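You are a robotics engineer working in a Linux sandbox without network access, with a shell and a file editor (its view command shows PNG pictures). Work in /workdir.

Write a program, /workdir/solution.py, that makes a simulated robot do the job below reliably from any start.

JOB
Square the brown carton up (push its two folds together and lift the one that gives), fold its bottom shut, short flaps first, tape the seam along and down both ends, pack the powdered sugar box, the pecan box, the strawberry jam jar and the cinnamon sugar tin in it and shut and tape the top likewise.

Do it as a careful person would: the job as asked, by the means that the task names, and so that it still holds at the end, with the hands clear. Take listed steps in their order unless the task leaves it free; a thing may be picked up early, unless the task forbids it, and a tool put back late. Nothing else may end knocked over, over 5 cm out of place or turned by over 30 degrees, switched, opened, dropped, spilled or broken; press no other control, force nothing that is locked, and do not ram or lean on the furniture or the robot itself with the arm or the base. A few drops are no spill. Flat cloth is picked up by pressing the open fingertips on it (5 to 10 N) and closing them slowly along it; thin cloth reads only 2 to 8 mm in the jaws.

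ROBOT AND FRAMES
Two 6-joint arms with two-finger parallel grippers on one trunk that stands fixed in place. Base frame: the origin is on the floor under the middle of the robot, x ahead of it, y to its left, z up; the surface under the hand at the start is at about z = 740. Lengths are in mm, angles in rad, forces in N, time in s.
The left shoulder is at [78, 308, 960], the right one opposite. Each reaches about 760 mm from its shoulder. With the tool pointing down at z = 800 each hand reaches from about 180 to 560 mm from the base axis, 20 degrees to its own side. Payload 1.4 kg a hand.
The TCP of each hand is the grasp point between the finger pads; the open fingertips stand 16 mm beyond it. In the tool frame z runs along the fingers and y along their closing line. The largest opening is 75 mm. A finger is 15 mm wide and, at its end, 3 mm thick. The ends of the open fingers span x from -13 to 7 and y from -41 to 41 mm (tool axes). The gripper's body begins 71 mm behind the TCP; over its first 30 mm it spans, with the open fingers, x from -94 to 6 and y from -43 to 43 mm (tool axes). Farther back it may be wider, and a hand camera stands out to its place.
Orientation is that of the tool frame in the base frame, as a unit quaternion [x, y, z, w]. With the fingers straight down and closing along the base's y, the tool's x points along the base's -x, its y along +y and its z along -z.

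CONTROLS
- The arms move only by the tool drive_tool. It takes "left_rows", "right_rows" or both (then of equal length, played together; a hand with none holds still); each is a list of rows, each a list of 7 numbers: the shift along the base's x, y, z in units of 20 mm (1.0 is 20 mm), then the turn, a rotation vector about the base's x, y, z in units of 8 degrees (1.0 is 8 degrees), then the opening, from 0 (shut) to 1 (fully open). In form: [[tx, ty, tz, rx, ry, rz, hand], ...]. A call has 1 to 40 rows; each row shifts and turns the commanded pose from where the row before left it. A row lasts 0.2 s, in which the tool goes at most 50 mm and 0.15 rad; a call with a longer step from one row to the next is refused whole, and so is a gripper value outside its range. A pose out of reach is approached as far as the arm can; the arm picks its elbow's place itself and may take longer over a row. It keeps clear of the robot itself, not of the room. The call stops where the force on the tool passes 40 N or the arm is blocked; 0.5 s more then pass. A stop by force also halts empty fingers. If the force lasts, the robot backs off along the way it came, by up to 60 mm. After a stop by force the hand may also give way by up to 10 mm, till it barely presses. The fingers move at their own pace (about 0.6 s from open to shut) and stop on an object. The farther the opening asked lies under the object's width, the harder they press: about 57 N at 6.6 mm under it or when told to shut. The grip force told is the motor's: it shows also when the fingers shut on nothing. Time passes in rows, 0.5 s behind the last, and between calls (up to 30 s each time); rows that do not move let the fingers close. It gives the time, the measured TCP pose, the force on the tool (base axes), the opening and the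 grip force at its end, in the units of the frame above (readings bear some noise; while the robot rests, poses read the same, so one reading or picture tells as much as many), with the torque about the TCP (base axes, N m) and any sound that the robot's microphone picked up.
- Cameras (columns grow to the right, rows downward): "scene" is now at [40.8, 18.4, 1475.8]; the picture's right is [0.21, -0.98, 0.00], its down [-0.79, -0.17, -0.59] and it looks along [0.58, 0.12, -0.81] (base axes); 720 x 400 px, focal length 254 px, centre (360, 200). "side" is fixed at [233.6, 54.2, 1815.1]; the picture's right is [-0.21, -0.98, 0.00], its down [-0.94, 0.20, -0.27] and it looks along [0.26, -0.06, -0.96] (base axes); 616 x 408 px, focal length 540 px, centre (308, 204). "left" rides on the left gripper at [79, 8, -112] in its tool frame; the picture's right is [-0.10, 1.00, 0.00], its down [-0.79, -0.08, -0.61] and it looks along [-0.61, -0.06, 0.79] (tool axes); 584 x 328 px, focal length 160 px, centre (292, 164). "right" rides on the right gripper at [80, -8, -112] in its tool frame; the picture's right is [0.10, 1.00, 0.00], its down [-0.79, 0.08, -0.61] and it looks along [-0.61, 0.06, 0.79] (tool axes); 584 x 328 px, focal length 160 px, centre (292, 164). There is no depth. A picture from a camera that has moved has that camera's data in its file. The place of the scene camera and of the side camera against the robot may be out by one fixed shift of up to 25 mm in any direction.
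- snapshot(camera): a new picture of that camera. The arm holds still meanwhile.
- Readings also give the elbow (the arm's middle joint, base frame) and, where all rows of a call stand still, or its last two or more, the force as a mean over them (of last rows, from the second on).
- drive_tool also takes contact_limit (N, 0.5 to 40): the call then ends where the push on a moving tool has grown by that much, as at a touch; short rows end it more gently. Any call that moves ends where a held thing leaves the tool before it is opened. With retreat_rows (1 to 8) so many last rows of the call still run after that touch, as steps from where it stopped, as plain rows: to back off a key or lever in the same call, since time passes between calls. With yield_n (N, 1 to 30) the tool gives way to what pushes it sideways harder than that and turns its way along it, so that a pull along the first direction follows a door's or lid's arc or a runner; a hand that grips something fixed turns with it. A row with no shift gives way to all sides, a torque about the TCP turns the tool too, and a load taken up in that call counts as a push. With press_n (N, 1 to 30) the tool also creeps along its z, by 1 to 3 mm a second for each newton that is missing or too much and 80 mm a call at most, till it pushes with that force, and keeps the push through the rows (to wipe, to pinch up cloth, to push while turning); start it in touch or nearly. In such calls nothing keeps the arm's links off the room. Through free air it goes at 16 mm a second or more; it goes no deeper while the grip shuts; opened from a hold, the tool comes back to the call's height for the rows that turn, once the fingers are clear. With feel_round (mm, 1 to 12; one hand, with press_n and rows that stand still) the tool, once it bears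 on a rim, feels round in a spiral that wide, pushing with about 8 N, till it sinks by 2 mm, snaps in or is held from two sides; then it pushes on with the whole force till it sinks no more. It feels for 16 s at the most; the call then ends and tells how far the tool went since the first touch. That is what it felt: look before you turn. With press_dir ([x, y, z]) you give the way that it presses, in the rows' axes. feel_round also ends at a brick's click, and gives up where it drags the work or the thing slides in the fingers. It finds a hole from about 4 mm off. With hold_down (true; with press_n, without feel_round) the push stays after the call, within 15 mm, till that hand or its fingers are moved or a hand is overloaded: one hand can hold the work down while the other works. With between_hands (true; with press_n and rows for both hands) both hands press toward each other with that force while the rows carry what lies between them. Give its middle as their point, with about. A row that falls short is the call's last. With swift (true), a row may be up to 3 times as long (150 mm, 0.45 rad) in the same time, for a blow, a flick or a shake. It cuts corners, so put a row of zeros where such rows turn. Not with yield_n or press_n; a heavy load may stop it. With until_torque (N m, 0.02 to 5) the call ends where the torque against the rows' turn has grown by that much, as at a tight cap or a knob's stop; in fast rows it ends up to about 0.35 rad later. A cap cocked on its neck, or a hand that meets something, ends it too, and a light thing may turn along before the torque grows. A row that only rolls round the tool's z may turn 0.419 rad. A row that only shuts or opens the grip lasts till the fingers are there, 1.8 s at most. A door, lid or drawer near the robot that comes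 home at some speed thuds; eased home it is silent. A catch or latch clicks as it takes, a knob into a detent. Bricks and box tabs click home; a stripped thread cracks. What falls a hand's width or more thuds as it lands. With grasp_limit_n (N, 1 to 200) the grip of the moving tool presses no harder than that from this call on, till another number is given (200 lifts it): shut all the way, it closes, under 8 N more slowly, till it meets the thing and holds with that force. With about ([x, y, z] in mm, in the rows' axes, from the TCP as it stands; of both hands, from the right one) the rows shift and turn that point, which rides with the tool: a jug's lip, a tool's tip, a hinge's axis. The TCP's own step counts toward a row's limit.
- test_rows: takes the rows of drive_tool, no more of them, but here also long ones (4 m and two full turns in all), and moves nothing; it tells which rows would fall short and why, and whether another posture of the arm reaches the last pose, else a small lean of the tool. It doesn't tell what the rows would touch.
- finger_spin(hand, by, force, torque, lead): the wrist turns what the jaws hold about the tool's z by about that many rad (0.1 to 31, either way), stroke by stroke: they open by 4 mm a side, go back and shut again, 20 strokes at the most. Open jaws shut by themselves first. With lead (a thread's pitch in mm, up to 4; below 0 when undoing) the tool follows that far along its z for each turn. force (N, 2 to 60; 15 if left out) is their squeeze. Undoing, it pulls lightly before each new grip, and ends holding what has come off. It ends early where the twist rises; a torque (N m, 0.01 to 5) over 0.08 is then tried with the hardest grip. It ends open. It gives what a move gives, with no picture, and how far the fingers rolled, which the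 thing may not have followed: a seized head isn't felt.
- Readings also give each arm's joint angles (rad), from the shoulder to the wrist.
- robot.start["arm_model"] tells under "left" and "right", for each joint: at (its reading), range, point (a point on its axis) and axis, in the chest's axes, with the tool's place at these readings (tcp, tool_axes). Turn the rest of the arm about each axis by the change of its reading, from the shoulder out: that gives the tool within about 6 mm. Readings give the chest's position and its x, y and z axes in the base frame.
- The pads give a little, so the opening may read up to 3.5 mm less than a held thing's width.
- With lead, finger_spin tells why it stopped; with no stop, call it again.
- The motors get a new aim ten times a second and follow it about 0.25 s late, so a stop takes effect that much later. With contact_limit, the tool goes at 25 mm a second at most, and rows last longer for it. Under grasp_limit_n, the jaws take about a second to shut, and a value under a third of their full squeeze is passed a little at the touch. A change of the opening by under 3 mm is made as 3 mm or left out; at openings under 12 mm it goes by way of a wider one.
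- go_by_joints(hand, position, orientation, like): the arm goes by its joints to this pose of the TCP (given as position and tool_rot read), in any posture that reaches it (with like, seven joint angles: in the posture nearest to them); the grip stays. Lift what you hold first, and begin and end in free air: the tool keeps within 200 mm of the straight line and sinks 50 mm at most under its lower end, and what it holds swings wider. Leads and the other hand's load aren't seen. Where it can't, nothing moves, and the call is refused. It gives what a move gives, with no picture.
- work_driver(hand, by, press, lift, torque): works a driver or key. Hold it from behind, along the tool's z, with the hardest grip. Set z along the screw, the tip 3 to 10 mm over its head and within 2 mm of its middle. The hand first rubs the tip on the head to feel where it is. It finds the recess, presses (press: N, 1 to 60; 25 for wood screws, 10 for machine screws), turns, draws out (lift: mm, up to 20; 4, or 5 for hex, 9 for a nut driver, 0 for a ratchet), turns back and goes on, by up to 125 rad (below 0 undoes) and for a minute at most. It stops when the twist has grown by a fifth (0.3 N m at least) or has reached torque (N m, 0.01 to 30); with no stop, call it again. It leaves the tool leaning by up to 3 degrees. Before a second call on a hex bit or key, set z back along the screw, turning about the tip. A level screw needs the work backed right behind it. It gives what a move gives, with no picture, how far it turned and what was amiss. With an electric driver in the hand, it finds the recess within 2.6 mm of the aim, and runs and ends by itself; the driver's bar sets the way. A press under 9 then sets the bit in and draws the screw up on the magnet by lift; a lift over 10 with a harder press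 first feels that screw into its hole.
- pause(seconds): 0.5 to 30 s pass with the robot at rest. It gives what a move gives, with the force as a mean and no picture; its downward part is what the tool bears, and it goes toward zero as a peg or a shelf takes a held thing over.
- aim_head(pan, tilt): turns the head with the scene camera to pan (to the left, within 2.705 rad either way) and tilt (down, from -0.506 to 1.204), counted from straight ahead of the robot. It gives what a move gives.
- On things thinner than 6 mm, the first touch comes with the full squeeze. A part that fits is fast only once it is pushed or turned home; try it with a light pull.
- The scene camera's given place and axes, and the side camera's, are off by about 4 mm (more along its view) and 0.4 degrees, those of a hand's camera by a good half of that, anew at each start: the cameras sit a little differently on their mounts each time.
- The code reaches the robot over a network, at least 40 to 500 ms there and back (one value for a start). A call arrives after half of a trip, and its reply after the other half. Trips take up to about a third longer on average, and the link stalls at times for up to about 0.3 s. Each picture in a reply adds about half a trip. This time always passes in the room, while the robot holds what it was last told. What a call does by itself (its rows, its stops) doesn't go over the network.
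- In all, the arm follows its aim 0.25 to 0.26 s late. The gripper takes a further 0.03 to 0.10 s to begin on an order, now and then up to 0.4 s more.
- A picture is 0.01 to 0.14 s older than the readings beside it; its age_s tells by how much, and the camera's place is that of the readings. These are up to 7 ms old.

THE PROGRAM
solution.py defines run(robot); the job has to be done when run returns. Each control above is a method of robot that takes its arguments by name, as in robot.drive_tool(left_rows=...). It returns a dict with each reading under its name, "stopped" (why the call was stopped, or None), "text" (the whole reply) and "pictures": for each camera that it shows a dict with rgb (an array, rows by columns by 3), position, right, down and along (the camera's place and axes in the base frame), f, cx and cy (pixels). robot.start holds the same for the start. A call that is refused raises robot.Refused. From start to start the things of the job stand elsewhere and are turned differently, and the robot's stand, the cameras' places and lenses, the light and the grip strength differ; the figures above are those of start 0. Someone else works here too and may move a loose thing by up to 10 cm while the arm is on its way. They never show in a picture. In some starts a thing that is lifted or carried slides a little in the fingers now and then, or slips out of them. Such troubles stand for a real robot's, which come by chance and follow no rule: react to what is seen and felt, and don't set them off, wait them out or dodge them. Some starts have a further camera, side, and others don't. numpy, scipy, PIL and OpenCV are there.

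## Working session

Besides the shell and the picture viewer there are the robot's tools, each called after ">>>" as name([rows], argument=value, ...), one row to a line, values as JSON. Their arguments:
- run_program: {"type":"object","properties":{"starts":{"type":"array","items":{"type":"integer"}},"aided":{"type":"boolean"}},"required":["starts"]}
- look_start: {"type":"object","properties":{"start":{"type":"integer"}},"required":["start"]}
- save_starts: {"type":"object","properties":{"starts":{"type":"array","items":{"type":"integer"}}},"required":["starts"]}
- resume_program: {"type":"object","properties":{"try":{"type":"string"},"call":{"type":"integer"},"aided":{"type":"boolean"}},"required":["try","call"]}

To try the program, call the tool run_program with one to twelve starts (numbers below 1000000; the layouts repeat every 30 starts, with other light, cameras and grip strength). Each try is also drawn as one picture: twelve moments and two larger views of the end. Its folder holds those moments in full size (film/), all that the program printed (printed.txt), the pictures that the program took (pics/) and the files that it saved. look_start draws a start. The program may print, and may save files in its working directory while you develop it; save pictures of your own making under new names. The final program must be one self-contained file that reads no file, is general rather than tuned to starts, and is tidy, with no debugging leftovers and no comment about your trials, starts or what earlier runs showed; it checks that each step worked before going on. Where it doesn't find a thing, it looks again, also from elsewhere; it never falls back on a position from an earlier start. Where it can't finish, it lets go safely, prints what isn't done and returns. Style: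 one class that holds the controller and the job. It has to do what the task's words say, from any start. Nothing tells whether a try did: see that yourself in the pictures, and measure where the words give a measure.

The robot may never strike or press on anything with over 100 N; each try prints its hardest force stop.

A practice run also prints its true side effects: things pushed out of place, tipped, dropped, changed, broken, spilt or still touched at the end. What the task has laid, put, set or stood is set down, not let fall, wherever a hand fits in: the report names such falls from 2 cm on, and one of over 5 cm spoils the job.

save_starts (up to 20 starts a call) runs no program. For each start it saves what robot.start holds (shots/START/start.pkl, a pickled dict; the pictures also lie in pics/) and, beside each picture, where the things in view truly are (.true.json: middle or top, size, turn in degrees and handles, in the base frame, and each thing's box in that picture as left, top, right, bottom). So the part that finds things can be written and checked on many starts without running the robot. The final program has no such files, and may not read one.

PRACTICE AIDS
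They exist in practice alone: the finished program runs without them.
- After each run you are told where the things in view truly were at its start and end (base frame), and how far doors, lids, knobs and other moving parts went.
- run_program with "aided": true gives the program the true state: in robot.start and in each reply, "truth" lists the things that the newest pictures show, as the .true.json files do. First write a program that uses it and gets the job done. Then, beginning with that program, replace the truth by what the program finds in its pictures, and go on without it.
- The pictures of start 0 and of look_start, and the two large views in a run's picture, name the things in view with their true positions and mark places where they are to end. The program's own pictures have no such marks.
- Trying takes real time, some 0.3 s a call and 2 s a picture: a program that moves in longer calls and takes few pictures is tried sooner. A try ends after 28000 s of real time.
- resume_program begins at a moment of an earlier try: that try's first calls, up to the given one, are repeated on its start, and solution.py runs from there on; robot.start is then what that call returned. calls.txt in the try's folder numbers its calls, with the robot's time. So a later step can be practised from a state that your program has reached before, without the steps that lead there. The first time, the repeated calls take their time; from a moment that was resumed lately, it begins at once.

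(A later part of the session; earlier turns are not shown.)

```bash
cd /workdir; cat src/d_open.py
```

```text
    # ------------------------------------------------------------------ the carton's frame

    def at(self, x, y, z):
        """A point of the carton's frame, z above the table."""
        return self.carton.foot + rot_z(self.carton.yaw) @ vec(x, y, z)

    def along(self, x, y, z):
        return rot_z(self.carton.yaw) @ vec(x, y, z)

    def tool(self, heading, tilt, camera):
        """A tool's axes, with headings counted from the carton's X."""
        return rot_z(self.carton.yaw) @ tool(heading, tilt, camera)

    def astray(self, shift, turn):
        """Whether the carton is farther than this off the work spot."""
        return np.linalg.norm(self.carton.foot - self.spot.foot) > shift or abs(self.carton.yaw - self.spot.yaw) > turn

    def carton_blocks(self):
        carton, axes = self.carton, rot_z(self.carton.yaw)
        if carton.hinge:
            top = carton.hinge + 6 + FLAP * max(0, *map(cos, carton.flaps.values()))
            return [block(carton.foot, axes, (-104, -74, 0), (104, 74, top))]
        side, deep = axes @ rot_y(-carton.shear), 4 + 30 * sin(carton.shear)
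        return [block(self.at(-102, 0, 4), side, (0, -127, -deep), (WIDTH, 127, 4)),
                block(self.at(102, 0, 4), side, (0, -127, -4), (WIDTH, 127, deep)),
                block(self.at(-102, 0, 4) + side[:, 0] * WIDTH, axes, (0, -127, -deep), (LENGTH, 127, 4))]

    # ------------------------------------------------------------------ squaring up

    def choose_backstop(self):
        """The left fingertips on the table at the left fold, their edge as high as its crease."""
        blocks = self.room(carton=False)[1:] + [
            block(self.carton.foot, rot_z(self.carton.yaw), (-88, -127, 0), (100, 127, 150)),
            block(ZERO, LEVEL, (0, -900, 600), (1200, 900, TABLE - 10))]
        options = ((None, [way(self.at(x, 0, 0), self.tool(heading, tilt, heading + side), TIP, 0,
                               self.along(push, 0, -5)) for x, push in ((-120, 0), (-104, 18))])
                   for tilt, (heading, side) in product(
                       (44, 38, 50), ((20, -90), (35, -90), (5, -90), (50, -90), (-10, 90), (-25, 90))))
        return self.choose('left', options, blocks, enough=14)

    def on_fold(self, start, shear, force):
        """Carries the right fold from a waypoint on it to this shear; the hand rights itself on the way."""
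        rise = self.along(cos(shear) - cos(start.shear), 0, sin(shear) - sin(start.shear)) * 140
        righting = np.cross(start.rot[:, 2], self.tool(100, start.lean, 0)[:, 2])
        turn = unit(righting) * math.degrees(math.asin(np.linalg.norm(righting)))
        return moved(start, rise, rot=turned(turn * np.interp(shear, (65, 115), (0, 1))) @ start.rot,
                     force=self.along(force[0], 0, force[1]))

    def choose_pusher(self, wider=0):
        """The right fingers at the right fold: one on the table, the other as high as the crease."""
        shear = self.carton.shear

        def ways(tilt, heading, lean):
            grip = 8.6 / sin(tilt) - 6 + wider
            start = way(self.at(102 + 140 * cos(shear), 0, 3 + 140 * sin(shear)),
                        self.tool(heading, tilt, heading + 90), (4, grip / 2 + 1.5, 16), grip)
            start = moved(start, shear=shear, lean=lean)
            return [moved(start, self.along(20, 0, 0)), self.on_fold(start, shear + 8, (-22, 0)),
                    self.on_fold(start, 65, (-7, -3)), self.on_fold(start, 100, (-3, -10)),
                    self.on_fold(start, 135, (-2, -10))]

        options = ((option, ways(*option)) for option in product((30, 24, 36), (170, 150, 130, 115), (6, 16, 26)))
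        return self.choose('right', options, self.room(carton=False)[1:], enough=12)

    def flap_pinch(self, middle, axes, slant, x, back=0., dip=5., grip=0.):
        """The left fingers on the upper near flap of a tube with this middle and these axes."""
        rot = rot_z(slant) @ rot_y(dip) @ frame(vec(1, 0, 0), vec(0, 1, 0))
        return way(middle + axes @ (vec(x, -113, 72) - rot[:, 2] * back), axes @ rot, grip=grip)

    def raising(self, u, slant, x, dip, back=0., grip=0., lift=25.):
        """The left fingers on the tube, this share of the way from where it lies to standing on the spot."""
        middle, tail = self.at(140 * cos(self.carton.shear if self.carton.shear > 70 else 85), 0, 0), 57.5 if self.sealed else 127
        axes = rot_z(self.carton.yaw + wrap(self.spot.yaw - self.carton.yaw) * u) @ rot_x(-90 * u)
        place = middle + (self.spot.foot - middle) * u ** .7 + UP * (tail * sin(90 * u) + 74 * cos(90 * u) + lift)
        return self.flap_pinch(place, axes, slant, x, back, dip * (1 - u) + back / 28, grip)

    def choose_pinch(self):
        """The left hand's grasp of the lying tube, slanted enough for the lower finger to pass the side flap."""
        options = (((slant, x, dip), [self.raising(0, slant, x, dip, 85, 60, 0), self.raising(0, slant, x, dip, lift=0),
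                                      *(self.raising(u, slant, x, dip) for u in (.25, .5, 1))])
                   for dip, (x, slant) in product((5, 14, 20), ((-35, 30), (-35, 37), (-15, 25), (-50, 37))))
        return self.choose('left', options, self.room(carton=False)[1:], enough=10)

    def outline(self):
        return np.array([self.at(x, y, 5) for x in range(-100, 241, 34) for y in range(-127, 128, 42)])

    def rate_place(self, floor):
        """How well the flat carton can be opened, bent over and stood up where it lies."""
        leaning = np.array([self.at(-104 - z, y, z) for z in (10, 30, 50) for y in range(-127, 128, 32)])
        others = self.room(carton=False)[1:]
        worth = min(self.gaps(self.outline(), others).min() + 4, self.gaps(leaning, others).min() - 8,
                    min(self.at(-120, 0, 0)[0], self.at(272, 0, 0)[0]) - self.edge - 10,
                    self.carton.foot[0] - max(self.edge + 70, 375), 34 - abs(self.carton.yaw + 86))
        for rating in (lambda: self.choose_backstop()[0], lambda: self.choose_pusher()[0], lambda: self.best_push()[0] + 6):
            if worth > floor:
                worth = min(worth, rating())
        return worth

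    def as_if(self, shift, turn, question, *arguments):
        """Answers a question about the carton as if it were shifted and turned."""
        home = self.carton
        self.carton = changed(home, foot=home.foot + shift, yaw=home.yaw + turn)
        answer = question(*arguments)
        self.carton = home
        return answer

    def slide_path(self, shift, turn):
        """The stops (shift, turn) of a slide that keeps the carton off other things, and its rate."""
        others, best = self.room(carton=False)[1:], (-1e9, None)
        now = min(10, self.gaps(self.outline(), others).min())
        for via in (shift / 2, shift * vec(1, 0, 0), shift * vec(0, 1, 0)):
            for early in (turn / 2, 0, turn):
                stops = np.array([(0, 0, 0, 0), (*via, early), (*shift, turn)])
                places = np.vstack([np.linspace(a, b, 5)[1:] for a, b in zip(stops, stops[1:])])
                outlines = np.vstack([self.as_if(p[:3], p[3], self.outline) for p in places])
                worth = self.gaps(outlines, others).min() - now + 15
                if worth > best[0]:
                    best = (worth, [(via, early), (shift, turn)])
                if worth >= 14:
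                    return best
        return best

    def choose_press(self, hand, x, path):
        """Fingertips over the flat carton, on it, and on it at each stop of a slide."""
        spots = [self.as_if(*stop, self.at, x, -25, 6) for stop in [(ZERO, 0), *path]]
        heading = -45 if hand == 'left' else 10
        options = ((None, [way(p, tool(heading, tilt, heading + 180), TIP, 0)
                           for p in (spots[0] + UP * 40, *spots)]) for tilt in range(0, 49, 8))
        return self.choose(hand, options, self.room(carton=False)[1:], enough=12)

    def better_place(self):
        """The shortest slide of the flat carton that leaves room and reach for both hands."""
        yaw, best = self.carton.yaw, (min(14, self.rate_place(-1e9)), None)
        turns = {0, *(wrap(goal - yaw) for goal in (-103, -88) if abs(goal - yaw) > 8)}
        moves = [(2 + math.hypot(x, y) / 80 + abs(turn) / 14, vec(x, y, 0), turn)
                 for x, y, turn in product(range(-125, 51, 25), range(-150, 126, 25), turns)]
        for cost, shift, turn in sorted(moves, key=lambda move: move[0]):
            if 14 - cost <= best[0]:
                break
            worth = min(14, self.as_if(shift, turn, self.rate_place, best[0] + cost))
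            if worth - cost > best[0]:
                clear, path = self.slide_path(shift, turn)
                if min(worth, clear) - cost > best[0] and (not turn or self.choose_press('left', -55, path)[0] >= 8):
                    best = (min(worth, clear) - cost, path)
        return best[1]

    def slide_flat(self, path):
        """Slides the flat carton, under the fingertips, through stops (shift, turn)."""
        both = self.choose_press('left', -55, path)[0] >= 8
        plans = {hand: self.choose_press(hand, x, path)[2]
                 for hand, x in ({'left': -55, 'right': 150} if both else {'right': 60}).items()}
        old, press, ways = self.carton, -4.5 * UP, {}
        self.line_up(**{hand: plan[0] for hand, plan in plans.items()})
        for hand, plan in plans.items():
            stops = [self.carried(w, old) for w in plan[1:]]
            ways[hand] = [stops[0], way(force=press)]
            for a, b in zip(stops, stops[1:]):
                slide = b.point - a.point
                ways[hand] += [way(force=press + 3.5 * slide / max(10, np.linalg.norm(slide))), b]
            ways[hand].append(way(force=press))
        self.go(8, **ways)
        self.carton = changed(self.carton, foot=self.carton.foot + path[-1][0], yaw=self.carton.yaw + path[-1][1])
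        self.let_go(**{hand: UP * 50 for hand in plans})
        self.park(*plans)
        self.look()

    def skim(self, **moves):
        """Feels for the table with these hands (waypoint, shift), then skims over it by the shifts."""
        self.go(6, **{hand: [moved(w, -3 * UP, force=ZERO), way(force=-2.5 * UP)] for hand, (w, _) in moves.items()})
        for hand in [*moves] * 3:
            if self.where(hand)[2] < self.aim(hand).point[2] - 3.5:
                self.step(hand, -8 * UP, 4)
        level = {hand: moved(w, UP * (self.where(hand) - w.point)[2], force=ZERO) for hand, (w, _) in moves.items()}
        self.go(5, **{hand: [moved(w, UP * 2), moved(w, UP * 2 + moves[hand][1]),
                             moved(w, moves[hand][1], force=-4 * UP)] for hand, w in level.items()})

    def push_folds(self, push, wider):
        """Pushes the two folds together, lifts the right one as it gives, and bends the tube over."""
        stop, pusher, old = moved(self.choose_backstop()[2][0], force=ZERO), self.choose_pusher(wider)[2][0], self.carton
        for up in (55, 22):
            self.line_up(left=moved(stop, UP * up), right=moved(pusher, UP * up))
            stop, pusher, old = self.carried(stop, old), self.carried(pusher, old), self.carton
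        if pusher.shear < 12:
            self.skim(left=(stop, self.along(20, 0, 0)), right=(pusher, self.along(-26, 0, 0)))
        else:
            self.skim(left=(stop, self.along(18, 0, 0)))
            self.go(5, right=[moved(pusher, UP * 4), moved(pusher, self.along(-24, 0, 4))])

        def carry(*stages):
            """Takes the fold through (shear, push, press); tells how much it lags behind the last."""
            self.go(6, left=[way(force=self.along(.7 * push, 0, -5)) for _, push, _ in stages],
                    right=[self.on_fold(start, max(shear, start.shear), (-push, -press))
                           for shear, push, press in stages])
            return (self.where('right') - self.aim('right').point) @ self.along(1, 0, 0)

        start = moved(pusher, self.along(-22, 0, 0))
        carry((0, 10 if pusher.shear < 12 else 5, 1))
        start = moved(start, self.where('right') - start.point)
        if start.shear < 12 and (carry((10, 10, 0), (10, push, 0), (10, push, 0)) < -30
                                 or carry((17, 15, 0), (25, 12, 1), (45, 8.5, 2)) > 10):
            carry((3, 7, 0))
        elif carry((60, 7, 3), (75, 6, 4), (90, 4.5, 6), (92, 3.5, 11)) > 22:
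            carry((40, 0, 0))
        else:
            return self.bend_over(start, stop)
        self.let_go(left=self.along(-20, 0, 50), right=self.along(40, 0, 45))

    def bend_over(self, start, stop):
        """Presses the upright tube's corner far past square, so that it springs back to square."""
        start = moved(start, self.along(1, 0, 0) * ((self.where('right') - self.aim('right').point)
                                                    @ self.along(.5, 0, 0)))
        self.go(15, left=[way(force=ZERO), moved(stop, self.along(-10, 0, 70))])
        self.carton.shear = 88
        self.park('left')
        self.go(7, right=[self.on_fold(start, shear, (push, -10))
                          for shear, push in ((105, -3), (120, -2), (130, -1.5), (137, -1.5))])
        self.go(7, right=[self.on_fold(start, shear, (-1, -3)) for shear in (128, 115, 100)])
        self.let_go(right=self.along(15, 0, 50))

    def square_up(self):
        """Slides the flat carton to where both hands can work on it, and opens it to a square tube."""
        for _ in range(3):
            path = self.carton.shear < 12 and self.better_place()
            if not path:
                break
            self.slide_flat(path)
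        self.push_folds(*((19, 0), (26, 0), (26, -4), (26, 4))[self.attempt % 4])
        self.park(*HANDS)
        self.carton.shear = 88
        self.look(shears=(FLAT, 20, 35, 50, 65, 78), anyhow=True)

    def pinch_flap(self):
        self.go(rows=4, left=way(grip=0), squeeze=200)
        if not .8 < self.width('left') < 7:
            raise Trouble('the left fingers have missed the flap')

    def best_push(self):
        """How well the left hand can take the tube after a push away from the robot, and that push."""
        def rating():
            far_end = np.array([self.at(x, y, 5) for x in (-104, 0, 104) for y in (0, 60, 127)])
            return min(12, self.gaps(far_end, self.room(carton=False)[1:]).min(), self.choose_pinch()[0])

        best = (-1e9, 0)
        for by in (0, 35, 60, 90, 120):
            if best[0] < 12 - by / 20:
                best = max(best, (self.as_if(self.along(0, by, 0), 0, rating) - by / 20, by))
        return best

    def push_tube(self):
        """Pushes the lying tube away from the robot, if the left arm has no room to take it there."""
        by = self.best_push()[1]
        if by:
            x, z = 70 * cos(self.carton.shear), 140 * sin(self.carton.shear) - 8
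            stops = (-165, z + 55), (-165, z), (by - 143, z), (by - 160, z), (by - 160, z + 55)
            options = ((None, [way(self.at(x, *stop), self.tool(-90, tilt, -90), TIP, OPEN) for stop in stops])
                       for tilt in (0, 8, -8, 16))
            old, ways = self.carton, self.choose('right', options, self.room(carton=False)[1:], enough=12)[2]
            self.line_up(right=ways[0])
            self.go(7, right=[self.carried(w, old) for w in ways[1:]])
            self.carton = changed(self.carton, foot=self.at(0, by, 0))
            self.park('right')
            self.look()

    def stand_up(self):
        """Takes the lying carton by its upper near flap and stands it on the work spot, near end up."""
        self.find_things(self.picture('scene'), 40)
        self.choose_spot()
        self.push_tube()
        hinge, pinch = HINGE_UPRIGHT if self.sealed else HINGE_INVERTED, self.choose_pinch()[1]
        self.line_up(left=self.raising(0, *pinch, 85, 60, 0))
        self.go(8, left=self.raising(0, *pinch, 0, 60, 0))
        self.pinch_flap()
        self.go(12, left=[self.raising(u, *pinch) for u in np.linspace(0, 1, 7)])
        self.go(5, left=self.raising(1, *pinch, lift=5))
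        self.carton = changed(self.carton, foot=self.spot.foot, yaw=self.spot.yaw, shear=85, hinge=hinge)
        self.look(loose=True, anyhow=True)
        if not self.carton.hinge:
            raise Trouble('the carton does not stand')
        if self.astray(10, 4):
            held = self.aim('left')
            goal = self.as_if(self.spot.foot - self.carton.foot, self.spot.yaw - self.carton.yaw,
                              self.carried, held, self.carton)
            self.go(5, left=[moved(held, UP * 22), moved(goal, UP * 22), goal])
            self.carton = changed(self.carton, foot=self.spot.foot, yaw=self.spot.yaw)
            self.look(loose=True)
        for _ in range(2):
            if self.carton.shear < 85:
                self.pull_square()
                self.look(loose=True)
        self.go(rows=4, left=way(grip=50))
        self.step('left', self.along(-50, 0, 60))
        self.park('left')
        self.look(anyhow=True)

    def pull_square(self):
        """While the left hand holds the far flap, the right one draws the near right corner past square."""
        top, x = self.carton.hinge + FLAP, 100 - 45 * cos(self.carton.shear)
        stops = [(x - 28, -38, top + 30), (x - 28, -38, top - 22), (132, -42, top - 22), (75, -40, top - 22),
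                 (70, -38, top + 30)]
        options = ((None, [way(self.at(*stop), self.tool(heading, tilt, camera), TIP, 0) for stop in stops])
                   for tilt, heading, camera in product((15, 25, 35), (60, 90), (-60, -90, -120)))
        above, *ways = self.choose('right', options, self.hand_blocks('left'), enough=12)[2]
        self.travel('right', above)
        self.go(6, right=ways)
        self.park('right')
```

```bash
cd /workdir; python3 tools/pn.py 2 1 - 095_54#5 095_54#43 095_54#52 095_54#60; grep -n "^#4[0-9]" runs/095_start54/log.txt | cut -c1-200; sed -n 44,50p runs/095_start54/calls.txt | cut -c1-200
```

```text
123:#47 slide_flat:14 l(37,-99,9) e(-11,-2,3) F(-25,-17,28) w0 r(224,-78,16) e(-29,19,10) F(8,-4,-28) w0 | c 439,-392,7 yaw -123 th 2 up[-4,0,100]   >>stopped in row 25 (left hand): the force on the t
125:#48 let_go:withdraw r(221,-77,126) e(-2,1,0) F(1,0,-1) w0 | c 439,-391,6 yaw -123 th 2 
126:#49 let_go:withdraw l(-23,-149,82) e(-3,-2,-3) F(-1,-1,2) w0 | c 439,-391,6 yaw -123 th 2 
656:#404 take_gun:6 r(409,-263,66) e(-4,0,-3) F(-1,0,2) w75 | c 418,-260,126 yaw -61 th 88 
658:#408 take_gun:9 r(417,-261,34) e(1,1,5) F(-1,0,1) w75 | c 418,-260,126 yaw -61 th 88 
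659:#409 take_gun:12 r(419,-261,34) e(3,0,5) F(-1,0,1) w22 | c 418,-260,126 yaw -61 th 88 
660:#410 take_gun:19 r(401,-261,-21) e(-1,4,4) F(-1,-1,1) w22 R(502,-82,-28) | c 418,-260,126 yaw -61 th 88 
663:#419 roll_end:4 l(-115,0,153) e(-4,0,-3) F(1,0,-1) w0 r(120,3,-12) e(-2,3,2) F(1,-1,2) w22 R(117,2,-12) | c 418,-260,126 yaw -61 th 88 
665:#421 roll_end:5 l(-109,1,151) e(-5,1,-6) F(1,0,0) w0 r(116,3,-13) e(1,4,1) F(0,-2,2) w22 R(115,5,-11) | c 418,-260,126 yaw -61 th 88 
666:#422 roll_end:6 l(-107,0,155) e(-3,0,-2) F(8,0,-1) w0 r(108,3,-14) e(-7,3,0) F(-5,-2,2) w22 R(115,5,-11) | c 416,-262,126 yaw -59 th 88   >>heard: rip
668:#424 roll_end:8 r(115,2,-26) e(0,3,4) F(-6,-1,0) w22 R(114,4,-28) | c 415,-264,126 yaw -59 th 88   >>heard: rip
670:#426 roll_end:9 r(113,0,-47) e(-2,2,-1) F(-6,-1,0) w22 R(115,4,-45) | c 415,-265,127 yaw -58 th 88   >>heard: rip
671:#427 roll_end:10 l(-119,2,153) e(0,2,-3) F(0,0,0) w0 r(129,1,-40) e(-6,3,0) F(1,-2,3) w22 R(124,8,-40) | c 415,-265,126 yaw -58 th 88 
672:#428 roll_end:11 l(-165,3,154) e(-1,3,-3) F(0,-1,0) w0 r(119,2,65) e(-6,4,5) F(1,-2,1) w22 R(119,7,65) | c 415,-265,126 yaw -58 th 88   >>heard: snap
677:#436 roll_seam:6 r(95,2,7) e(0,-2,-4) F(0,-1,-4) w22 R(94,2,10) | c 415,-266,126 yaw -58 th 88   >>heard: rip
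679:#438 roll_seam:9 r(24,2,9) e(-16,-2,-2) F(0,-2,-3) w22 R(25,1,10) | c 415,-265,126 yaw -58 th 88   >>heard: rip, rip
681:#440 roll_seam:10 r(-31,0,8) e(-16,-4,-3) F(1,-3,-2) w22 R(-29,1,10) | c 415,-265,126 yaw -58 th 88   >>heard: rip, rip
682:#441 roll_seam:11 r(120,4,60) e(-5,5,0) F(1,-3,3) w22 R(122,9,65) | c 415,-265,126 yaw -58 th 88   >>heard: snap
685:#444 set_gun:5 r(393,-276,-145) e(0,2,2) F(-1,0,0) w22 R(502,-104,-142) | c 415,-265,126 yaw -58 th 88 
686:#448 set_gun:7 r(398,-276,-151) e(4,2,7) F(-1,-1,1) w22 R(508,-103,-147) | c 415,-265,126 yaw -58 th 88 
687:#449 set_gun:10 r(398,-277,34) e(4,1,4) F(-1,-1,2) w22 | c 415,-265,126 yaw -58 th 88 
688:#450 set_gun:11 r(393,-277,29) e(-1,1,0) F(-1,-1,2) w75 | c 415,-265,126 yaw -58 th 88 
689:#451 set_gun:12 r(380,-276,138) e(-2,4,-1) F(-2,-2,3) w75 | c 415,-265,126 yaw -58 th 88 
696:#458 take_ends:3 l(-132,-23,79) e(-3,-1,-5) F(4,1,-3) w0 r(129,-20,83) e(0,2,-1) F(0,-1,1) w75 | c 415,-266,126 yaw -58 th 88 
698:#466 take_ends:5 l(-109,-21,77) e(-5,1,-7) F(3,0,-2) w0 r(107,-19,84) e(3,3,0) F(0,-1,1) w75 | c 415,-264,126 yaw -58 th 88 
699:#467 take_ends:6 l(-107,-22,81) e(-3,0,-3) F(7,0,-2) w0 r(105,-19,84) e(1,3,0) F(-4,-1,0) w74 | c 415,-264,126 yaw -58 th 88 
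700:#468 turn_over:6 l(-111,-68,142) e(-7,2,-16) F(6,0,0) w0 r(103,-66,156) e(-1,4,-2) F(-3,-2,3) w74 | c 361,-295,95 yaw -58 th 93 up[-2,89,46] 
701:#469 turn_over:8 l(-105,-69,133) e(-1,-3,-2) F(7,1,-2) w0 r(108,-60,134) e(4,6,-1) F(-4,-2,2) w74 | c 363,-298,78 yaw -59 th 92 up[0,94,34] 
702:#470 turn_over:8 l(-106,-44,124) e(-2,-4,-6) F(8,1,-2) w0 r(106,-37,126) e(2,3,-4) F(-4,-1,1) w74 | c 375,-291,69 yaw -59 th 92 up[-2,99,16] 
703:#471 turn_over:8 l(-106,-13,114) e(-2,-3,-5) F(8,1,-3) w0 r(107,-7,115) e(3,3,-4) F(-5,-2,1) w74 | c 396,-278,61 yaw -59 th 92 up[0,100,5] 
704:#472 turn_over:8 l(-101,19,105) e(3,-3,7) F(13,2,-6) w0 r(111,29,107) e(7,7,9) F(-6,-1,-2) w74 | c 422,-268,58 yaw -57 th 92 
705:#473 leave_ends:1 l(-103,23,104) e(1,1,6) F(7,1,-5) w0 r(115,28,105) e(11,6,7) F(-2,-1,-1) w75 | c 422,-268,58 yaw -58 th 92 
706:#474 leave_ends:2 l(-142,-38,125) e(-2,2,-5) F(1,0,-1) w0 r(136,-35,130) e(-3,5,0) F(1,-2,2) w75 | c 422,-268,58 yaw -58 th 92 
710:#480 pick:5 l(-261,81,85) e(-2,-1,-4) F(0,0,0) w72 sugar(-264,76,22) h4,36 | c 421,-268,58 yaw -58 th 92 
712:#484 pick:5 l(-262,80,48) e(0,-1,-3) F(0,0,0) w72 sugar(-264,76,22) h4,36 | c 421,-268,58 yaw -58 th 92 
714:#487 pick:10 l(-261,79,27) e(2,-1,-2) F(0,0,-1) w72 sugar(-264,76,22) h4,36 | c 421,-268,58 yaw -58 th 92 
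715:#491 pick:12 l(-262,82,30) e(1,1,1) F(0,0,0) w49 sugar(-263,77,22) h4,36 | c 421,-268,58 yaw -58 th 92 
716:#492 pick:17 l(-265,82,87) e(-2,1,-2) F(0,-1,3) w49 sugar(-268,76,79) h61,36 | c 421,-268,58 yaw -58 th 92 
717:#494 relay:4 l(-246,83,42) e(0,-1,-1) F(0,0,-2) w49 sugar(-245,78,37) h18,37 | c 421,-268,58 yaw -58 th 92 
718:#497 relay:6 l(-246,85,27) e(0,1,1) F(0,0,-3) w49 sugar(-246,78,22) h4,37 | c 421,-268,58 yaw -58 th 92 
719:#498 relay:9 l(-247,85,24) e(-1,1,-2) F(0,0,-1) w72 sugar(-245,78,22) h4,36 | c 421,-268,58 yaw -58 th 92 
720:#499 relay:10 l(-250,85,86) e(-4,1,-3) F(0,0,2) w72 sugar(-245,78,22) h4,36 | c 421,-268,58 yaw -58 th 92 
44 79.5 s snapshot
45 79.7 s snapshot
46 81.3 s drive_tool
47 86.9 s drive_tool
48 90.0 s drive_tool
49 93.0 s drive_tool
50 98.7 s drive_tool
```

View /workdir/view/a.png

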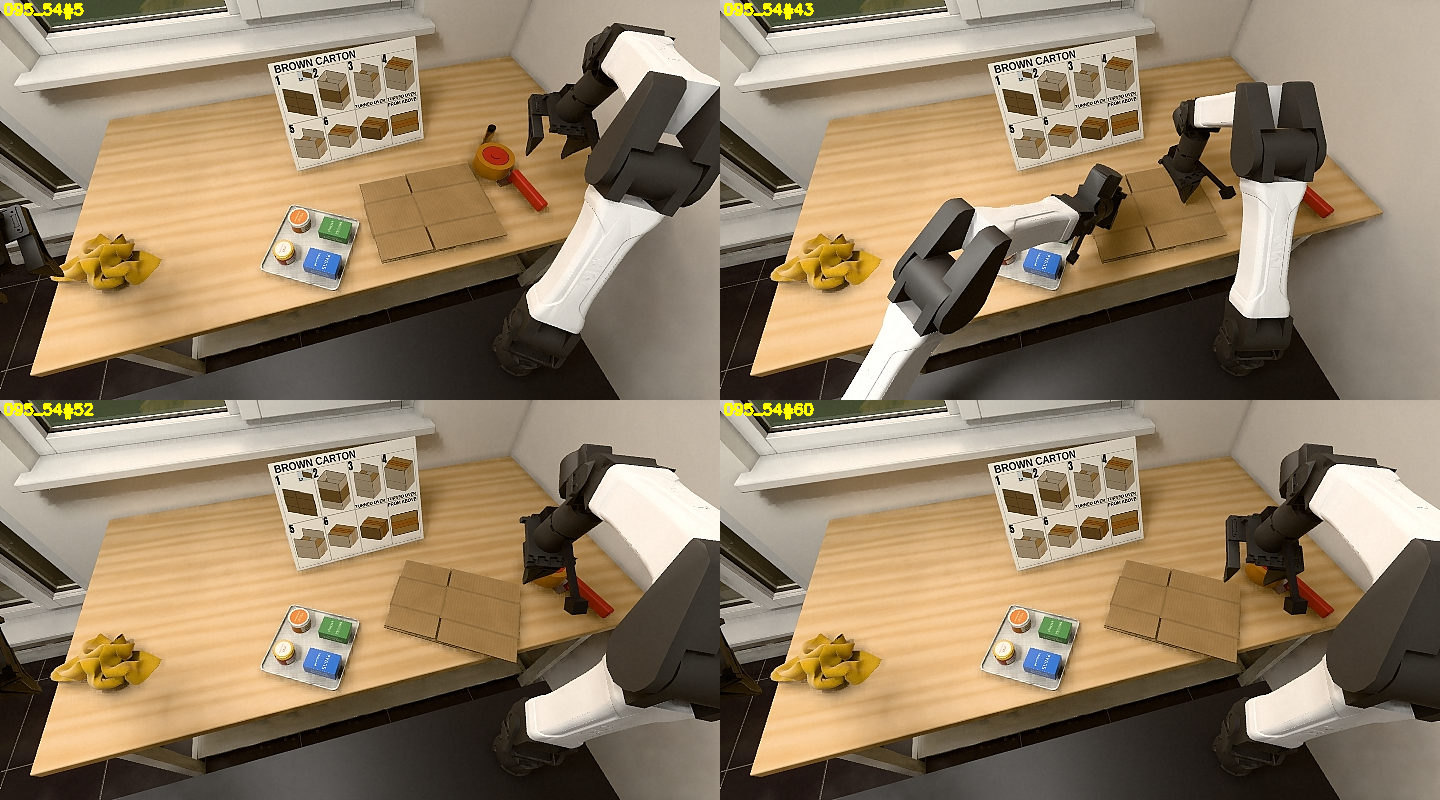

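```bash
cd /workdir; cat src/b_ctl.py; cat dev/v6.py; cat dev/rep.py | head -60
```

```text
    # ------------------------------------------------------------------ the arms' model

    def solve(self, hand, point, rot):
        """The joint angles for a TCP pose, and how many degrees they keep from their limits."""
        wrist = point - rot @ vec(44, 0, 166.3) - self.arm[hand].base
        yaw = atan2(wrist[1], wrist[0])
        local = rot_z(-yaw) @ rot @ FLANGE.T
        swing = math.degrees(math.asin(np.clip(local[1, 0], -1, 1)))
        pitch = wrap(atan2(-local[2, 0], local[0, 0]) - 60) + 60
        rest = rot_z(-swing) @ rot_y(-pitch) @ local
        out = math.hypot(wrist[0], wrist[1]) - 20 - 74 * cos(pitch)
        up = wrist[2] + 74 * sin(pitch)
        span, upper, fore = math.hypot(out, up), 264, 252.3
        bend = math.degrees(math.acos(np.clip(
            (span ** 2 - upper ** 2 - fore ** 2) / (2 * upper * fore), -1, 1)))
        shoulder = atan2(out, up) - atan2(fore * sin(bend), upper + fore * cos(bend))
        elbow = bend + 13.76
        q = vec(yaw, shoulder, elbow, pitch + 90 - shoulder - elbow, swing,
                atan2(rest[2, 1], rest[1, 1]))
        stretch = bend - 10 - max(0, span - upper - fore)
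        motors = q - self.arm[hand].offset
        return q, min((motors - LOW).min(), (HIGH - motors).min(), stretch / 2, 160 - elbow)

    def forward(self, hand, q):
        """The TCP pose for these joint angles, with each joint's place and axis."""
        place, rot, places, axes = self.arm[hand].base, LEVEL, [], []
        chain = ((rot_z, 2, 0, (20, 0, 0)), (rot_y, 1, 0, (0, 0, 264)),
                 (rot_y, 1, -90, (245, 0, 60)), (rot_y, 1, 0, (74, 0, 0)),
                 (rot_z, 2, 0, (0, 0, 0)), (rot_x, 0, 0, (166.3, 0, -44)))
        for angle, (about, axis, zero, link) in zip(q, chain):
            places.append(place)
            axes.append(rot[:, axis])
            rot = rot @ about(angle + zero)
            place = place + rot @ link
        return place, rot @ FLANGE, np.array(places), np.array(axes)

    def torques(self, hand, q, force, at):
        """The joint torques (N m) that push with a force at a point of the tool."""
        point, rot, places, axes = self.forward(hand, q)
        return np.cross(axes, point + rot @ at - places) @ force / 1000

    def lag(self, hand, q, torque):
        """How far each joint trails its command for friction, and how far it sags."""
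        point, rot, places, axes = self.forward(hand, q)
        middles = [*(places[1:4] + places[2:5]) / 2, point + rot @ vec(-40, 0, -115)]
        masses = (1.3, 1., .5, 1.)
        lever = np.zeros(6)
        for j in (1, 2, 3):
            arm = sum(m * (c - places[j]) for m, c in zip(masses[j - 1:], middles[j - 1:]))
            lever[j] = np.cross(arm, -UP) @ axes[j] / 1000
        friction = vec(.33, .77, .26, 1.23, 1, .89)
        friction += vec(0, .95, 1.45, 2.25, 0, 0) * np.abs(lever - torque / 9.8)
        return friction, vec(0, -.35 * lever[1], -.1, 0, 0, 0)

    # ------------------------------------------------------------------ moving

    def call(self, control, **arguments):
        reply = getattr(self.robot, control)(**arguments)
        if 'left_position' in reply:
            self.reply = reply
        return reply

    def reading(self, hand):
        """The TCP pose as the motors tell it."""
        return (vec(*self.reply[hand + '_position']),
                Rotation.from_quat(self.reply[hand + '_tool_rot']).as_matrix())

    def joints(self, hand):
        """The joint angles, put right by what the cameras have shown."""
        q, side = np.degrees(self.reply[hand + '_joint angles']), self.arm[hand].side
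        return vec(-side * q[0], q[1], q[3], q[4], side * (q[5] - 90), -side * q[6]) + self.arm[hand].offset

    def pose(self, hand):
        """The TCP pose as it truly is."""
        point, rot = self.forward(hand, self.joints(hand))[:2]
        return point + self.arm[hand].bias, rot

    def width(self, hand):
        return self.reply[hand + '_grip_width']

    def where(self, hand):
        """Where the hand's working point has got to."""
        point, rot = self.pose(hand)
        return point + rot @ self.arm[hand].at

    def aim(self, hand):
        """The waypoint that the hand was last sent to."""
        arm = self.arm[hand]
        point, rot = self.forward(hand, arm.q)[:2]
        return way(point + rot @ arm.at + arm.bias, rot, arm.at, arm.grip, arm.force)

    def take_over(self, hand):
        """Goes on from where the hand is, as the robot does after a stop."""
        arm = self.arm[hand]
        arm.q, arm.command, arm.force = self.joints(hand), self.reading(hand), ZERO
        arm.slack, arm.push, arm.trim = np.zeros(6), np.zeros(6), np.zeros(6)

    def posture(self, hand, w):
        return self.solve(hand, w.point - w.rot @ w.at - self.arm[hand].bias, w.rot)

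    def leg(self, hand, start, end, shares, by_joints):
        """Joint angles along a straight leg, or along one that is straight in the joints."""
        first, last = self.posture(hand, start)[0], self.posture(hand, end)[0]
        if by_joints:
            return [first + (last - first) * u for u in shares]
        origin = start.point + start.rot @ (end.at - start.at)
        turn = turn_of(end.rot @ start.rot.T)
        return [self.posture(hand, way(origin + (end.point - origin) * u,
                                       turned(turn * u) @ start.rot, end.at))[0] for u in shares]

    def go(self, pace=25, rows=1, rest=1, by_joints=False, squeeze=None, **ways):
        """Takes each named hand through its waypoints, in step; pace is in mm a row."""
        ways = {hand: w if isinstance(w, list) else [w] for hand, w in ways.items()}
        now = {hand: self.aim(hand) for hand in ways}
        plan = {hand: [] for hand in ways}
        for k in range(max(map(len, ways.values()))):
            goal, count = {}, rows
            for hand, stops in ways.items():
                w, old = stops[min(k, len(stops) - 1)], now[hand]
                given = {key: value for key, value in vars(w).items() if value is not None}
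                goal[hand] = new = Record(**{**vars(old), **given})
                if w.point is None:
                    new.at = old.at
                poses = [self.forward(hand, q)[:2] for q in
                         self.leg(hand, old, new, np.linspace(0, 1, 5), by_joints)]
                for (p0, r0), (p1, r1) in zip(poses, poses[1:]):
                    count = max(count, 4 * np.linalg.norm(p1 - p0) / pace,
                                4 * np.linalg.norm(turn_of(r1 @ r0.T)) / min(7, 2.5 + pace / 8))
                count = max(count, np.linalg.norm(new.force - old.force) / 2.5)
            count = math.ceil(count - 1e-3)
            shares = np.arange(1, count + 1) / count
            for hand, new in goal.items():
                old = now[hand]
                plan[hand] += [(q, new.grip, old.force + (new.force - old.force) * u, new.at)
                               for q, u in zip(self.leg(hand, old, new, shares, by_joints), shares)]
            now = goal
        self.play(plan, rest, squeeze)

    def row(self, hand, q, grip, force, at):
        """One row toward these joint angles, leading them by friction, sag and the wanted push."""
        arm = self.arm[hand]
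        torque = self.torques(hand, q, force, at)
        if arm.weight:
            torque = torque + self.torques(hand, q, UP * arm.weight[0], arm.weight[1])
        push = np.degrees(torque / STIFFNESS)
        if force.any():
            lead = self.forward(hand, q + 1.15 * push)[0] - self.forward(hand, q)[0]
            push = push * min(1, FARTHEST_LEAD / np.linalg.norm(lead))
        arm.slack = np.clip(arm.slack + (q - arm.q + .3 * (push - arm.push)) / .12, -1, 1)
        arm.trim = arm.trim * np.exp(-np.abs(q - arm.q) / 2)
        arm.q, arm.push, arm.grip, arm.force, arm.at = q, push, grip, force, at
        friction, sag = self.lag(hand, q, torque)
        wanted = q - arm.offset + arm.slack * friction + sag + arm.trim + push
        point, rot = self.forward(hand, np.clip(wanted, LOWEST_AIM, HIGH - .5))[:2]
        shift, turn = point - arm.command[0], turn_of(rot @ arm.command[1].T)
        share = min(1, 49 / (np.linalg.norm(shift) + 1e-9), 8.4 / (np.linalg.norm(turn) + 1e-9))
        arm.command = arm.command[0] + shift * share, turned(turn * share) @ arm.command[1]
        return [*map(float, shift * share / 20), *map(float, turn * share / 8), float(grip / OPEN)]

    def play(self, plan, rest, squeeze):
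        """Sends a plan in calls of 40 rows at most. A flap that slips off a finger is no stop."""
        plan = {hand: steps + steps[-1:] * rest for hand, steps in plan.items()}
        limit = {} if squeeze is None else {'grasp_limit_n': squeeze}
        total, sent, slips = len(next(iter(plan.values()))), 0, 0
        while sent < total:
            rows = {hand + '_rows': [self.row(hand, *step) for step in steps[sent:sent + 40]]
                    for hand, steps in plan.items()}
            stop = self.call('drive_tool', **rows, **limit)['stopped'] or ''
            lost = [hand for hand in HANDS if self.arm[hand].cargo and self.width(hand) < 12]
            if 'left the tool' in stop and slips < 3 and not lost:
                sent += int(stop.split('row')[1].split()[0].strip(':,')) - 1
                for hand in HANDS:
                    arm = self.arm[hand]
                    arm.command = self.reading(hand)
                    steps = plan.get(hand, [(arm.q, arm.grip, arm.force, arm.at)] * total)
                    plan[hand] = steps[:sent] + steps[sent:sent + 1] * 2 + steps[sent:]
                total, slips = total + 2, slips + 1
            elif stop or 'out of reach' in self.reply['text']:
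                for hand in HANDS if stop else plan:
                    self.take_over(hand)
                raise Trouble(stop.split('(the')[0] or 'a pose is out of reach')
            elif lost:
                raise Trouble(f'the {lost[0]} hand has lost what it held')
            else:
                sent += 40

    def settle(self, *hands):
        """Trims the command of hands in free air till they read what was asked."""
        for _ in range(3):
            plan = {}
            for hand in hands:
                arm = self.arm[hand]
                error = np.clip(arm.q, LOWEST_AIM + arm.offset + .5, HIGH + arm.offset - 1) - self.joints(hand)
                miss = np.linalg.norm(self.where(hand) - self.aim(hand).point)
                if miss > 2 or np.abs(error).max() > .7:
                    large, ahead = np.abs(error) > .15, error * arm.slack > .9 * np.abs(error)
                    arm.trim = np.where(large, np.where(ahead, np.clip(arm.trim + error, -4, 4), 0), arm.trim)
                    arm.slack = np.where(large, np.sign(error), arm.slack)
                    plan[hand] = [(arm.q, arm.grip, arm.force, arm.at)]
            if not plan:
                return
            self.play(plan, 2, None)

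    def step(self, hand, shift, pace=15, **changes):
        self.go(pace, **{hand: moved(self.aim(hand), shift, **changes)})

    # ------------------------------------------------------------------ keeping clear

    def shape(self, hand, grip):
        """The hand as boxes and as points on them, in the tool's axes."""
        half = round(grip / 6) * 3
        if (hand, half) not in self.shapes:
            rail, lens = 65 - half * .58, 8 * self.arm[hand].side
            parts = [((-94, -rail, -101), (6, rail, -71)), ((-77, -33, -200), (-11, 33, -101)),
                     ((-11, lens - 6, -140), (70, lens + 6, -118)),
                     ((70, lens - 14, -136), (103, lens + 14, -103))]
            points = [point for part in parts for point in edge_points(*block(ZERO, LEVEL, *part))]
            for side, back in product((1, -1), (0, 10, 20, 32, 45, 59, 73, 87)):
                wide, thick = 13 + .93 * max(0, back - 5), half + 3 + .2 * back
                points += [(x, side * thick, 16 - back) for x in np.linspace(-wide, 7, 3)]
                if back in (20, 45, 87):
                    parts.append(((-wide, side * half, 16 - back), (7, side * thick, 16 - back * .4)))
            self.shapes[hand, half] = parts, np.array(points)
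        return self.shapes[hand, half]

    def hand_blocks(self, hand, w=None, cargo=True):
        """A hand and its forearm as an obstacle, where it is or at a waypoint."""
        w = w or self.aim(hand)
        point = w.point - w.rot @ w.at
        blocks = [block(point, w.rot, *part) for part in self.shape(hand, w.grip or 0)[0]]
        places, axes = self.forward(hand, self.posture(hand, w)[0])[2:]
        for a, b in (places[2:4], places[3:5], (places[4] + axes[4] * 45, places[4] + axes[4] * 78)):
            blocks.append(block(a, frame(b - a, vec(.01, .02, 1)), (-42, -42, -20),
                                (42, 42, np.linalg.norm(b - a) + 20)))
        return blocks + [(point + w.rot @ middle, w.rot @ axes, half)
                         for middle, axes, half in self.arm[hand].cargo if cargo]

    def load(self, hand, blocks=(), weight=None):
        """Notes what the hand now carries: boxes of the room, and their weight with its point."""
        w, arm = self.aim(hand), self.arm[hand]
        point = w.point - w.rot @ w.at
        arm.cargo = [((middle - point) @ w.rot, w.rot.T @ axes, half) for middle, axes, half in blocks]
        arm.outline = [edge_points(*part) for part in arm.cargo]
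        arm.weight = weight and (weight[0], (weight[1] - point) @ w.rot)

    @staticmethod
    def thing_block(thing):
        return block(thing.foot, rot_z(thing.yaw), thing.size * vec(-.5, -.5, 0), thing.size * vec(.5, .5, 1))

    def room(self, carton=True, but=None):
        """What stands about, as boxes: table, leaflet, trunk, tray, things, tape gun and carton."""
        blocks = [block(ZERO, LEVEL, (self.edge, -900, 600), (1200, 900, TABLE)),
                  block(vec(self.edge + 400, 0, TABLE), rot_y(12), (0, -560, 0), (300, 200, 320)),
                  block(ZERO, LEVEL, (-200, -480, 925), (176, 480, 950))]
        blocks += [self.thing_block(thing) for thing in (self.tray, *self.things)
                   if thing is not but and not thing.held and not thing.done]
        if self.gun is not but and not self.gun.held:
            blocks += [block(self.gun.foot, rot_z(self.gun.yaw), *part) for part in GUN_PARTS]
        return blocks + (self.carton_blocks() if carton else [])

    @staticmethod
    def gaps(points, blocks):
        """Each point's distance from the nearest box, below 0 inside."""
        middles, axes, halves = map(np.array, zip(*blocks))
        out = np.abs((points[None] - middles[:, None]) @ axes) - halves[:, None]
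        return (np.linalg.norm(np.maximum(out, 0), axis=2) + np.minimum(out.max(2), 0)).min(0)

    def clearance(self, hand, q, grip, blocks, bare=0, cargo=True):
        """The least gap between arm and boxes, leaving out so many mm of the fingertips."""
        point, rot, places, axes = self.forward(hand, q)
        points = self.shape(hand, grip)[1]
        points = np.vstack([points[points[:, 2] <= 16 - bare], *self.arm[hand].outline * cargo])
        links = np.vstack([np.linspace(places[2], places[3], 7), places[4] + axes[4] * 62])
        gaps = self.gaps(np.vstack([point + self.arm[hand].bias + points @ rot.T, links]), blocks)
        return min(gaps[:-8].min(), (gaps[-8:] - (42, 40, 37, 33, 29, 25, 22, 36)).min())

    def rate(self, hand, ways, blocks=None, bare=25, floor=-1e9):
        """How well a hand can take these waypoints: the least of its reach and its clearance."""
        postures = [self.posture(hand, w) for w in ways]
        worth = min(1.5 * margin for _, margin in postures)
        for w, (q, _) in zip(ways, postures):
            if worth > floor and w.force is not None:
                led = q - self.arm[hand].offset + np.degrees(self.torques(hand, q, w.force, w.at) / STIFFNESS)
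                worth = min(worth, 3 * (led - LOW).min() + 6, 3 * (HIGH - led).min() + 6)
            if worth > floor and blocks:
                worth = min(worth, self.clearance(hand, q, w.grip or 0, blocks, bare, False))
        return worth

    def choose(self, hand, options, blocks=None, bare=25, enough=20):
        """The first option (name, waypoints) that rates well enough, else the best, with its rate."""
        best = (-1e9, None, None)
        for name, ways in options:
            worth = self.rate(hand, ways, blocks, bare, best[0])
            if worth > best[0]:
                best = (worth, name, ways)
                if worth >= enough:
                    break
        return best

    def travel(self, hand, goal, pace=40):
        """Goes to a waypoint in free air, round whatever is in the way."""
        self.arm[hand].bias = ZERO
        blocks = self.room() + self.hand_blocks(HANDS[hand == 'left'])
        start = self.aim(hand)
        goal = moved(goal, force=ZERO, grip=start.grip if goal.grip is None else goal.grip)
        first, last = self.posture(hand, start)[0], self.posture(hand, goal)[0]
        ends = [self.clearance(hand, q, goal.grip, blocks) for q in (first, last)]

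        def raised(q, by):
            """The arm drawn up and in at its shoulder and elbow."""
            return q + vec(0, -by, -.2 * by, .2 * by, 0, 0)

        middle, best = (first + last) / 2, (-1e9, None)
        routes = [[]] + [[raised(middle, by)] for by in (8, 16, 26)]
        for by in (6, 14, 24):
            routes += [[raised(first, by)], [raised(last, by)], [raised(first, by), raised(last, by)],
                       [raised(first, by), raised(middle, by + 10), raised(last, by)]]
        for route in routes:
            stops = [first, *route, last]
            path = np.vstack([np.linspace(a, b, 2 + int(np.abs(b - a).max() / 6))
                              for a, b in zip(stops, stops[1:])])
            points = np.array([self.forward(hand, q)[0] for q in path])
            worth = 0
            for q, point in zip(path, points):
                wanted = min(30, *(gap + .25 * np.linalg.norm(point - end) - 1
                                   for gap, end in zip(ends, points[[0, -1]])))
                worth = min(worth, self.clearance(hand, q, goal.grip, blocks) - wanted)
                if worth < best[0]:
                    break
            if worth > best[0]:
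                best = (worth, route)
            if worth >= 0:
                break
        vias = [way(*self.forward(hand, q)[:2], grip=goal.grip, force=ZERO) for q in best[1]]
        self.go(pace, by_joints=True, **{hand: vias + [goal]})

    def aside(self, hand):
        """A place for a hand out of the scene camera's view of the work."""
        side = self.arm[hand].side
        return way(vec(330, 440 * side, 990), tool(20 * side, 20, 180 + 20 * side))

    def park(self, *hands):
        for hand in hands:
            if np.linalg.norm(self.aim(hand).point - self.aside(hand).point) > 30:
                self.travel(hand, self.aside(hand))

    def let_go(self, **shifts):
        """Ends all pushing where these hands are, and draws them off by the given shifts."""
        here = {hand: changed(self.aim(hand), point=self.where(hand), force=ZERO) for hand in shifts}
        self.go(12, **{hand: [w, moved(w, shifts[hand] / 5), moved(w, shifts[hand])] for hand, w in here.items()})
exec(open('/workdir/dev/off.py').read())
for st in map(int,sys.argv[1:]):
    P=Off(st); g=P.gun; print(st,'edge',P.edge,'tray',P.tray.foot[:2],round(P.tray.yaw),'gun',g.foot[:2],round(g.yaw),'carton',P.carton.foot[:2],round(P.carton.yaw),[t.foot[:2].round().tolist() for t in P.things])
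    g.held='right'
    for yaw in (-100,-88,-76):
        print(' yaw',yaw)
        for y in range(-250,-391,-35):
            o=f'  y{y}'
            for x in range(380,501,30):
                P.carton=changed(P.carton,foot=vec(x,y,740),yaw=yaw)
                o+=f' | {P.choose_backstop()[0]:3.0f}{P.choose_pusher()[0]:4.0f}{P.best_push()[0]+6:4.0f}{P.rate_place(-1e9):4.0f}'
            print(o)
"""replay of pictures from runs >= 092: Rep(run).at(k) restores the program's state before picture k"""
import sys,glob,json,pickle,time
sys.path.insert(0,'/workdir/tools'); from pn import files
exec(''.join(open(f).read() for f in sorted(glob.glob('/workdir/src/*.py'))))
exec(open('/workdir/dev/aid.py').read().split('class Dev')[0])
def I(v): return '(' + ','.join(str(int(round(x))) for x in v) + ')'
class Rep(Packer):
    def __init__(s,run):
        s.S,s.F=files(run)
        class R: start=s.S[0]['reply']; Refused=KeyError
        super().__init__(R); s.run=run
    def index(s,n,cam='s'): return min((k for k in range(len(s.S)) if s.S[k]['cam'].startswith(cam)),key=lambda k:abs(s.S[k]['n']-n))
    def goto(s,k):
        s.k=k; s.__dict__.update(pickle.loads(s.S[k]['state'])); [vars(t).update(edges=THINGS[t.name][3],period=THINGS[t.name][4]) for t in (*s.things,s.tray,s.gun)]; s.reply=s.S[k]['reply']; s.sh=s.S[k]; return s
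    def call(s,control,**kw):
        k=next(k for k in range(s.k,len(s.S)) if s.S[k]['cam']==kw['camera']); sh=s.S[k]
        return {'pictures':{sh['cam']:{**sh['pic'],'rgb':cv2.imread(s.F[k])[...,::-1]}}}
    def true(s):
        t=true_carton(s.sh['truth'],88); return t and as_record(t,s.carton)
    def err(s,c=None):
        c=c or s.carton; r=s.true(); return vec(*(rot_z(c.yaw).T@(c.foot-r.foot))[:2],wrap(c.yaw-r.yaw,180),c.shear-r.shear)
    def draw(s,view,plates,im=None,col=(0,255,0),sc=2):
        if im is None: im=cv2.resize(np.uint8(np.clip(np.exp(view.light)-DARK,0,255))[...,::-1],None,fx=sc,fy=sc)
        for p in s.contours(view,plates).pixels: cv2.circle(im,tuple(np.int32((p+.5)*sc)),1,col,-1)
        return im
```

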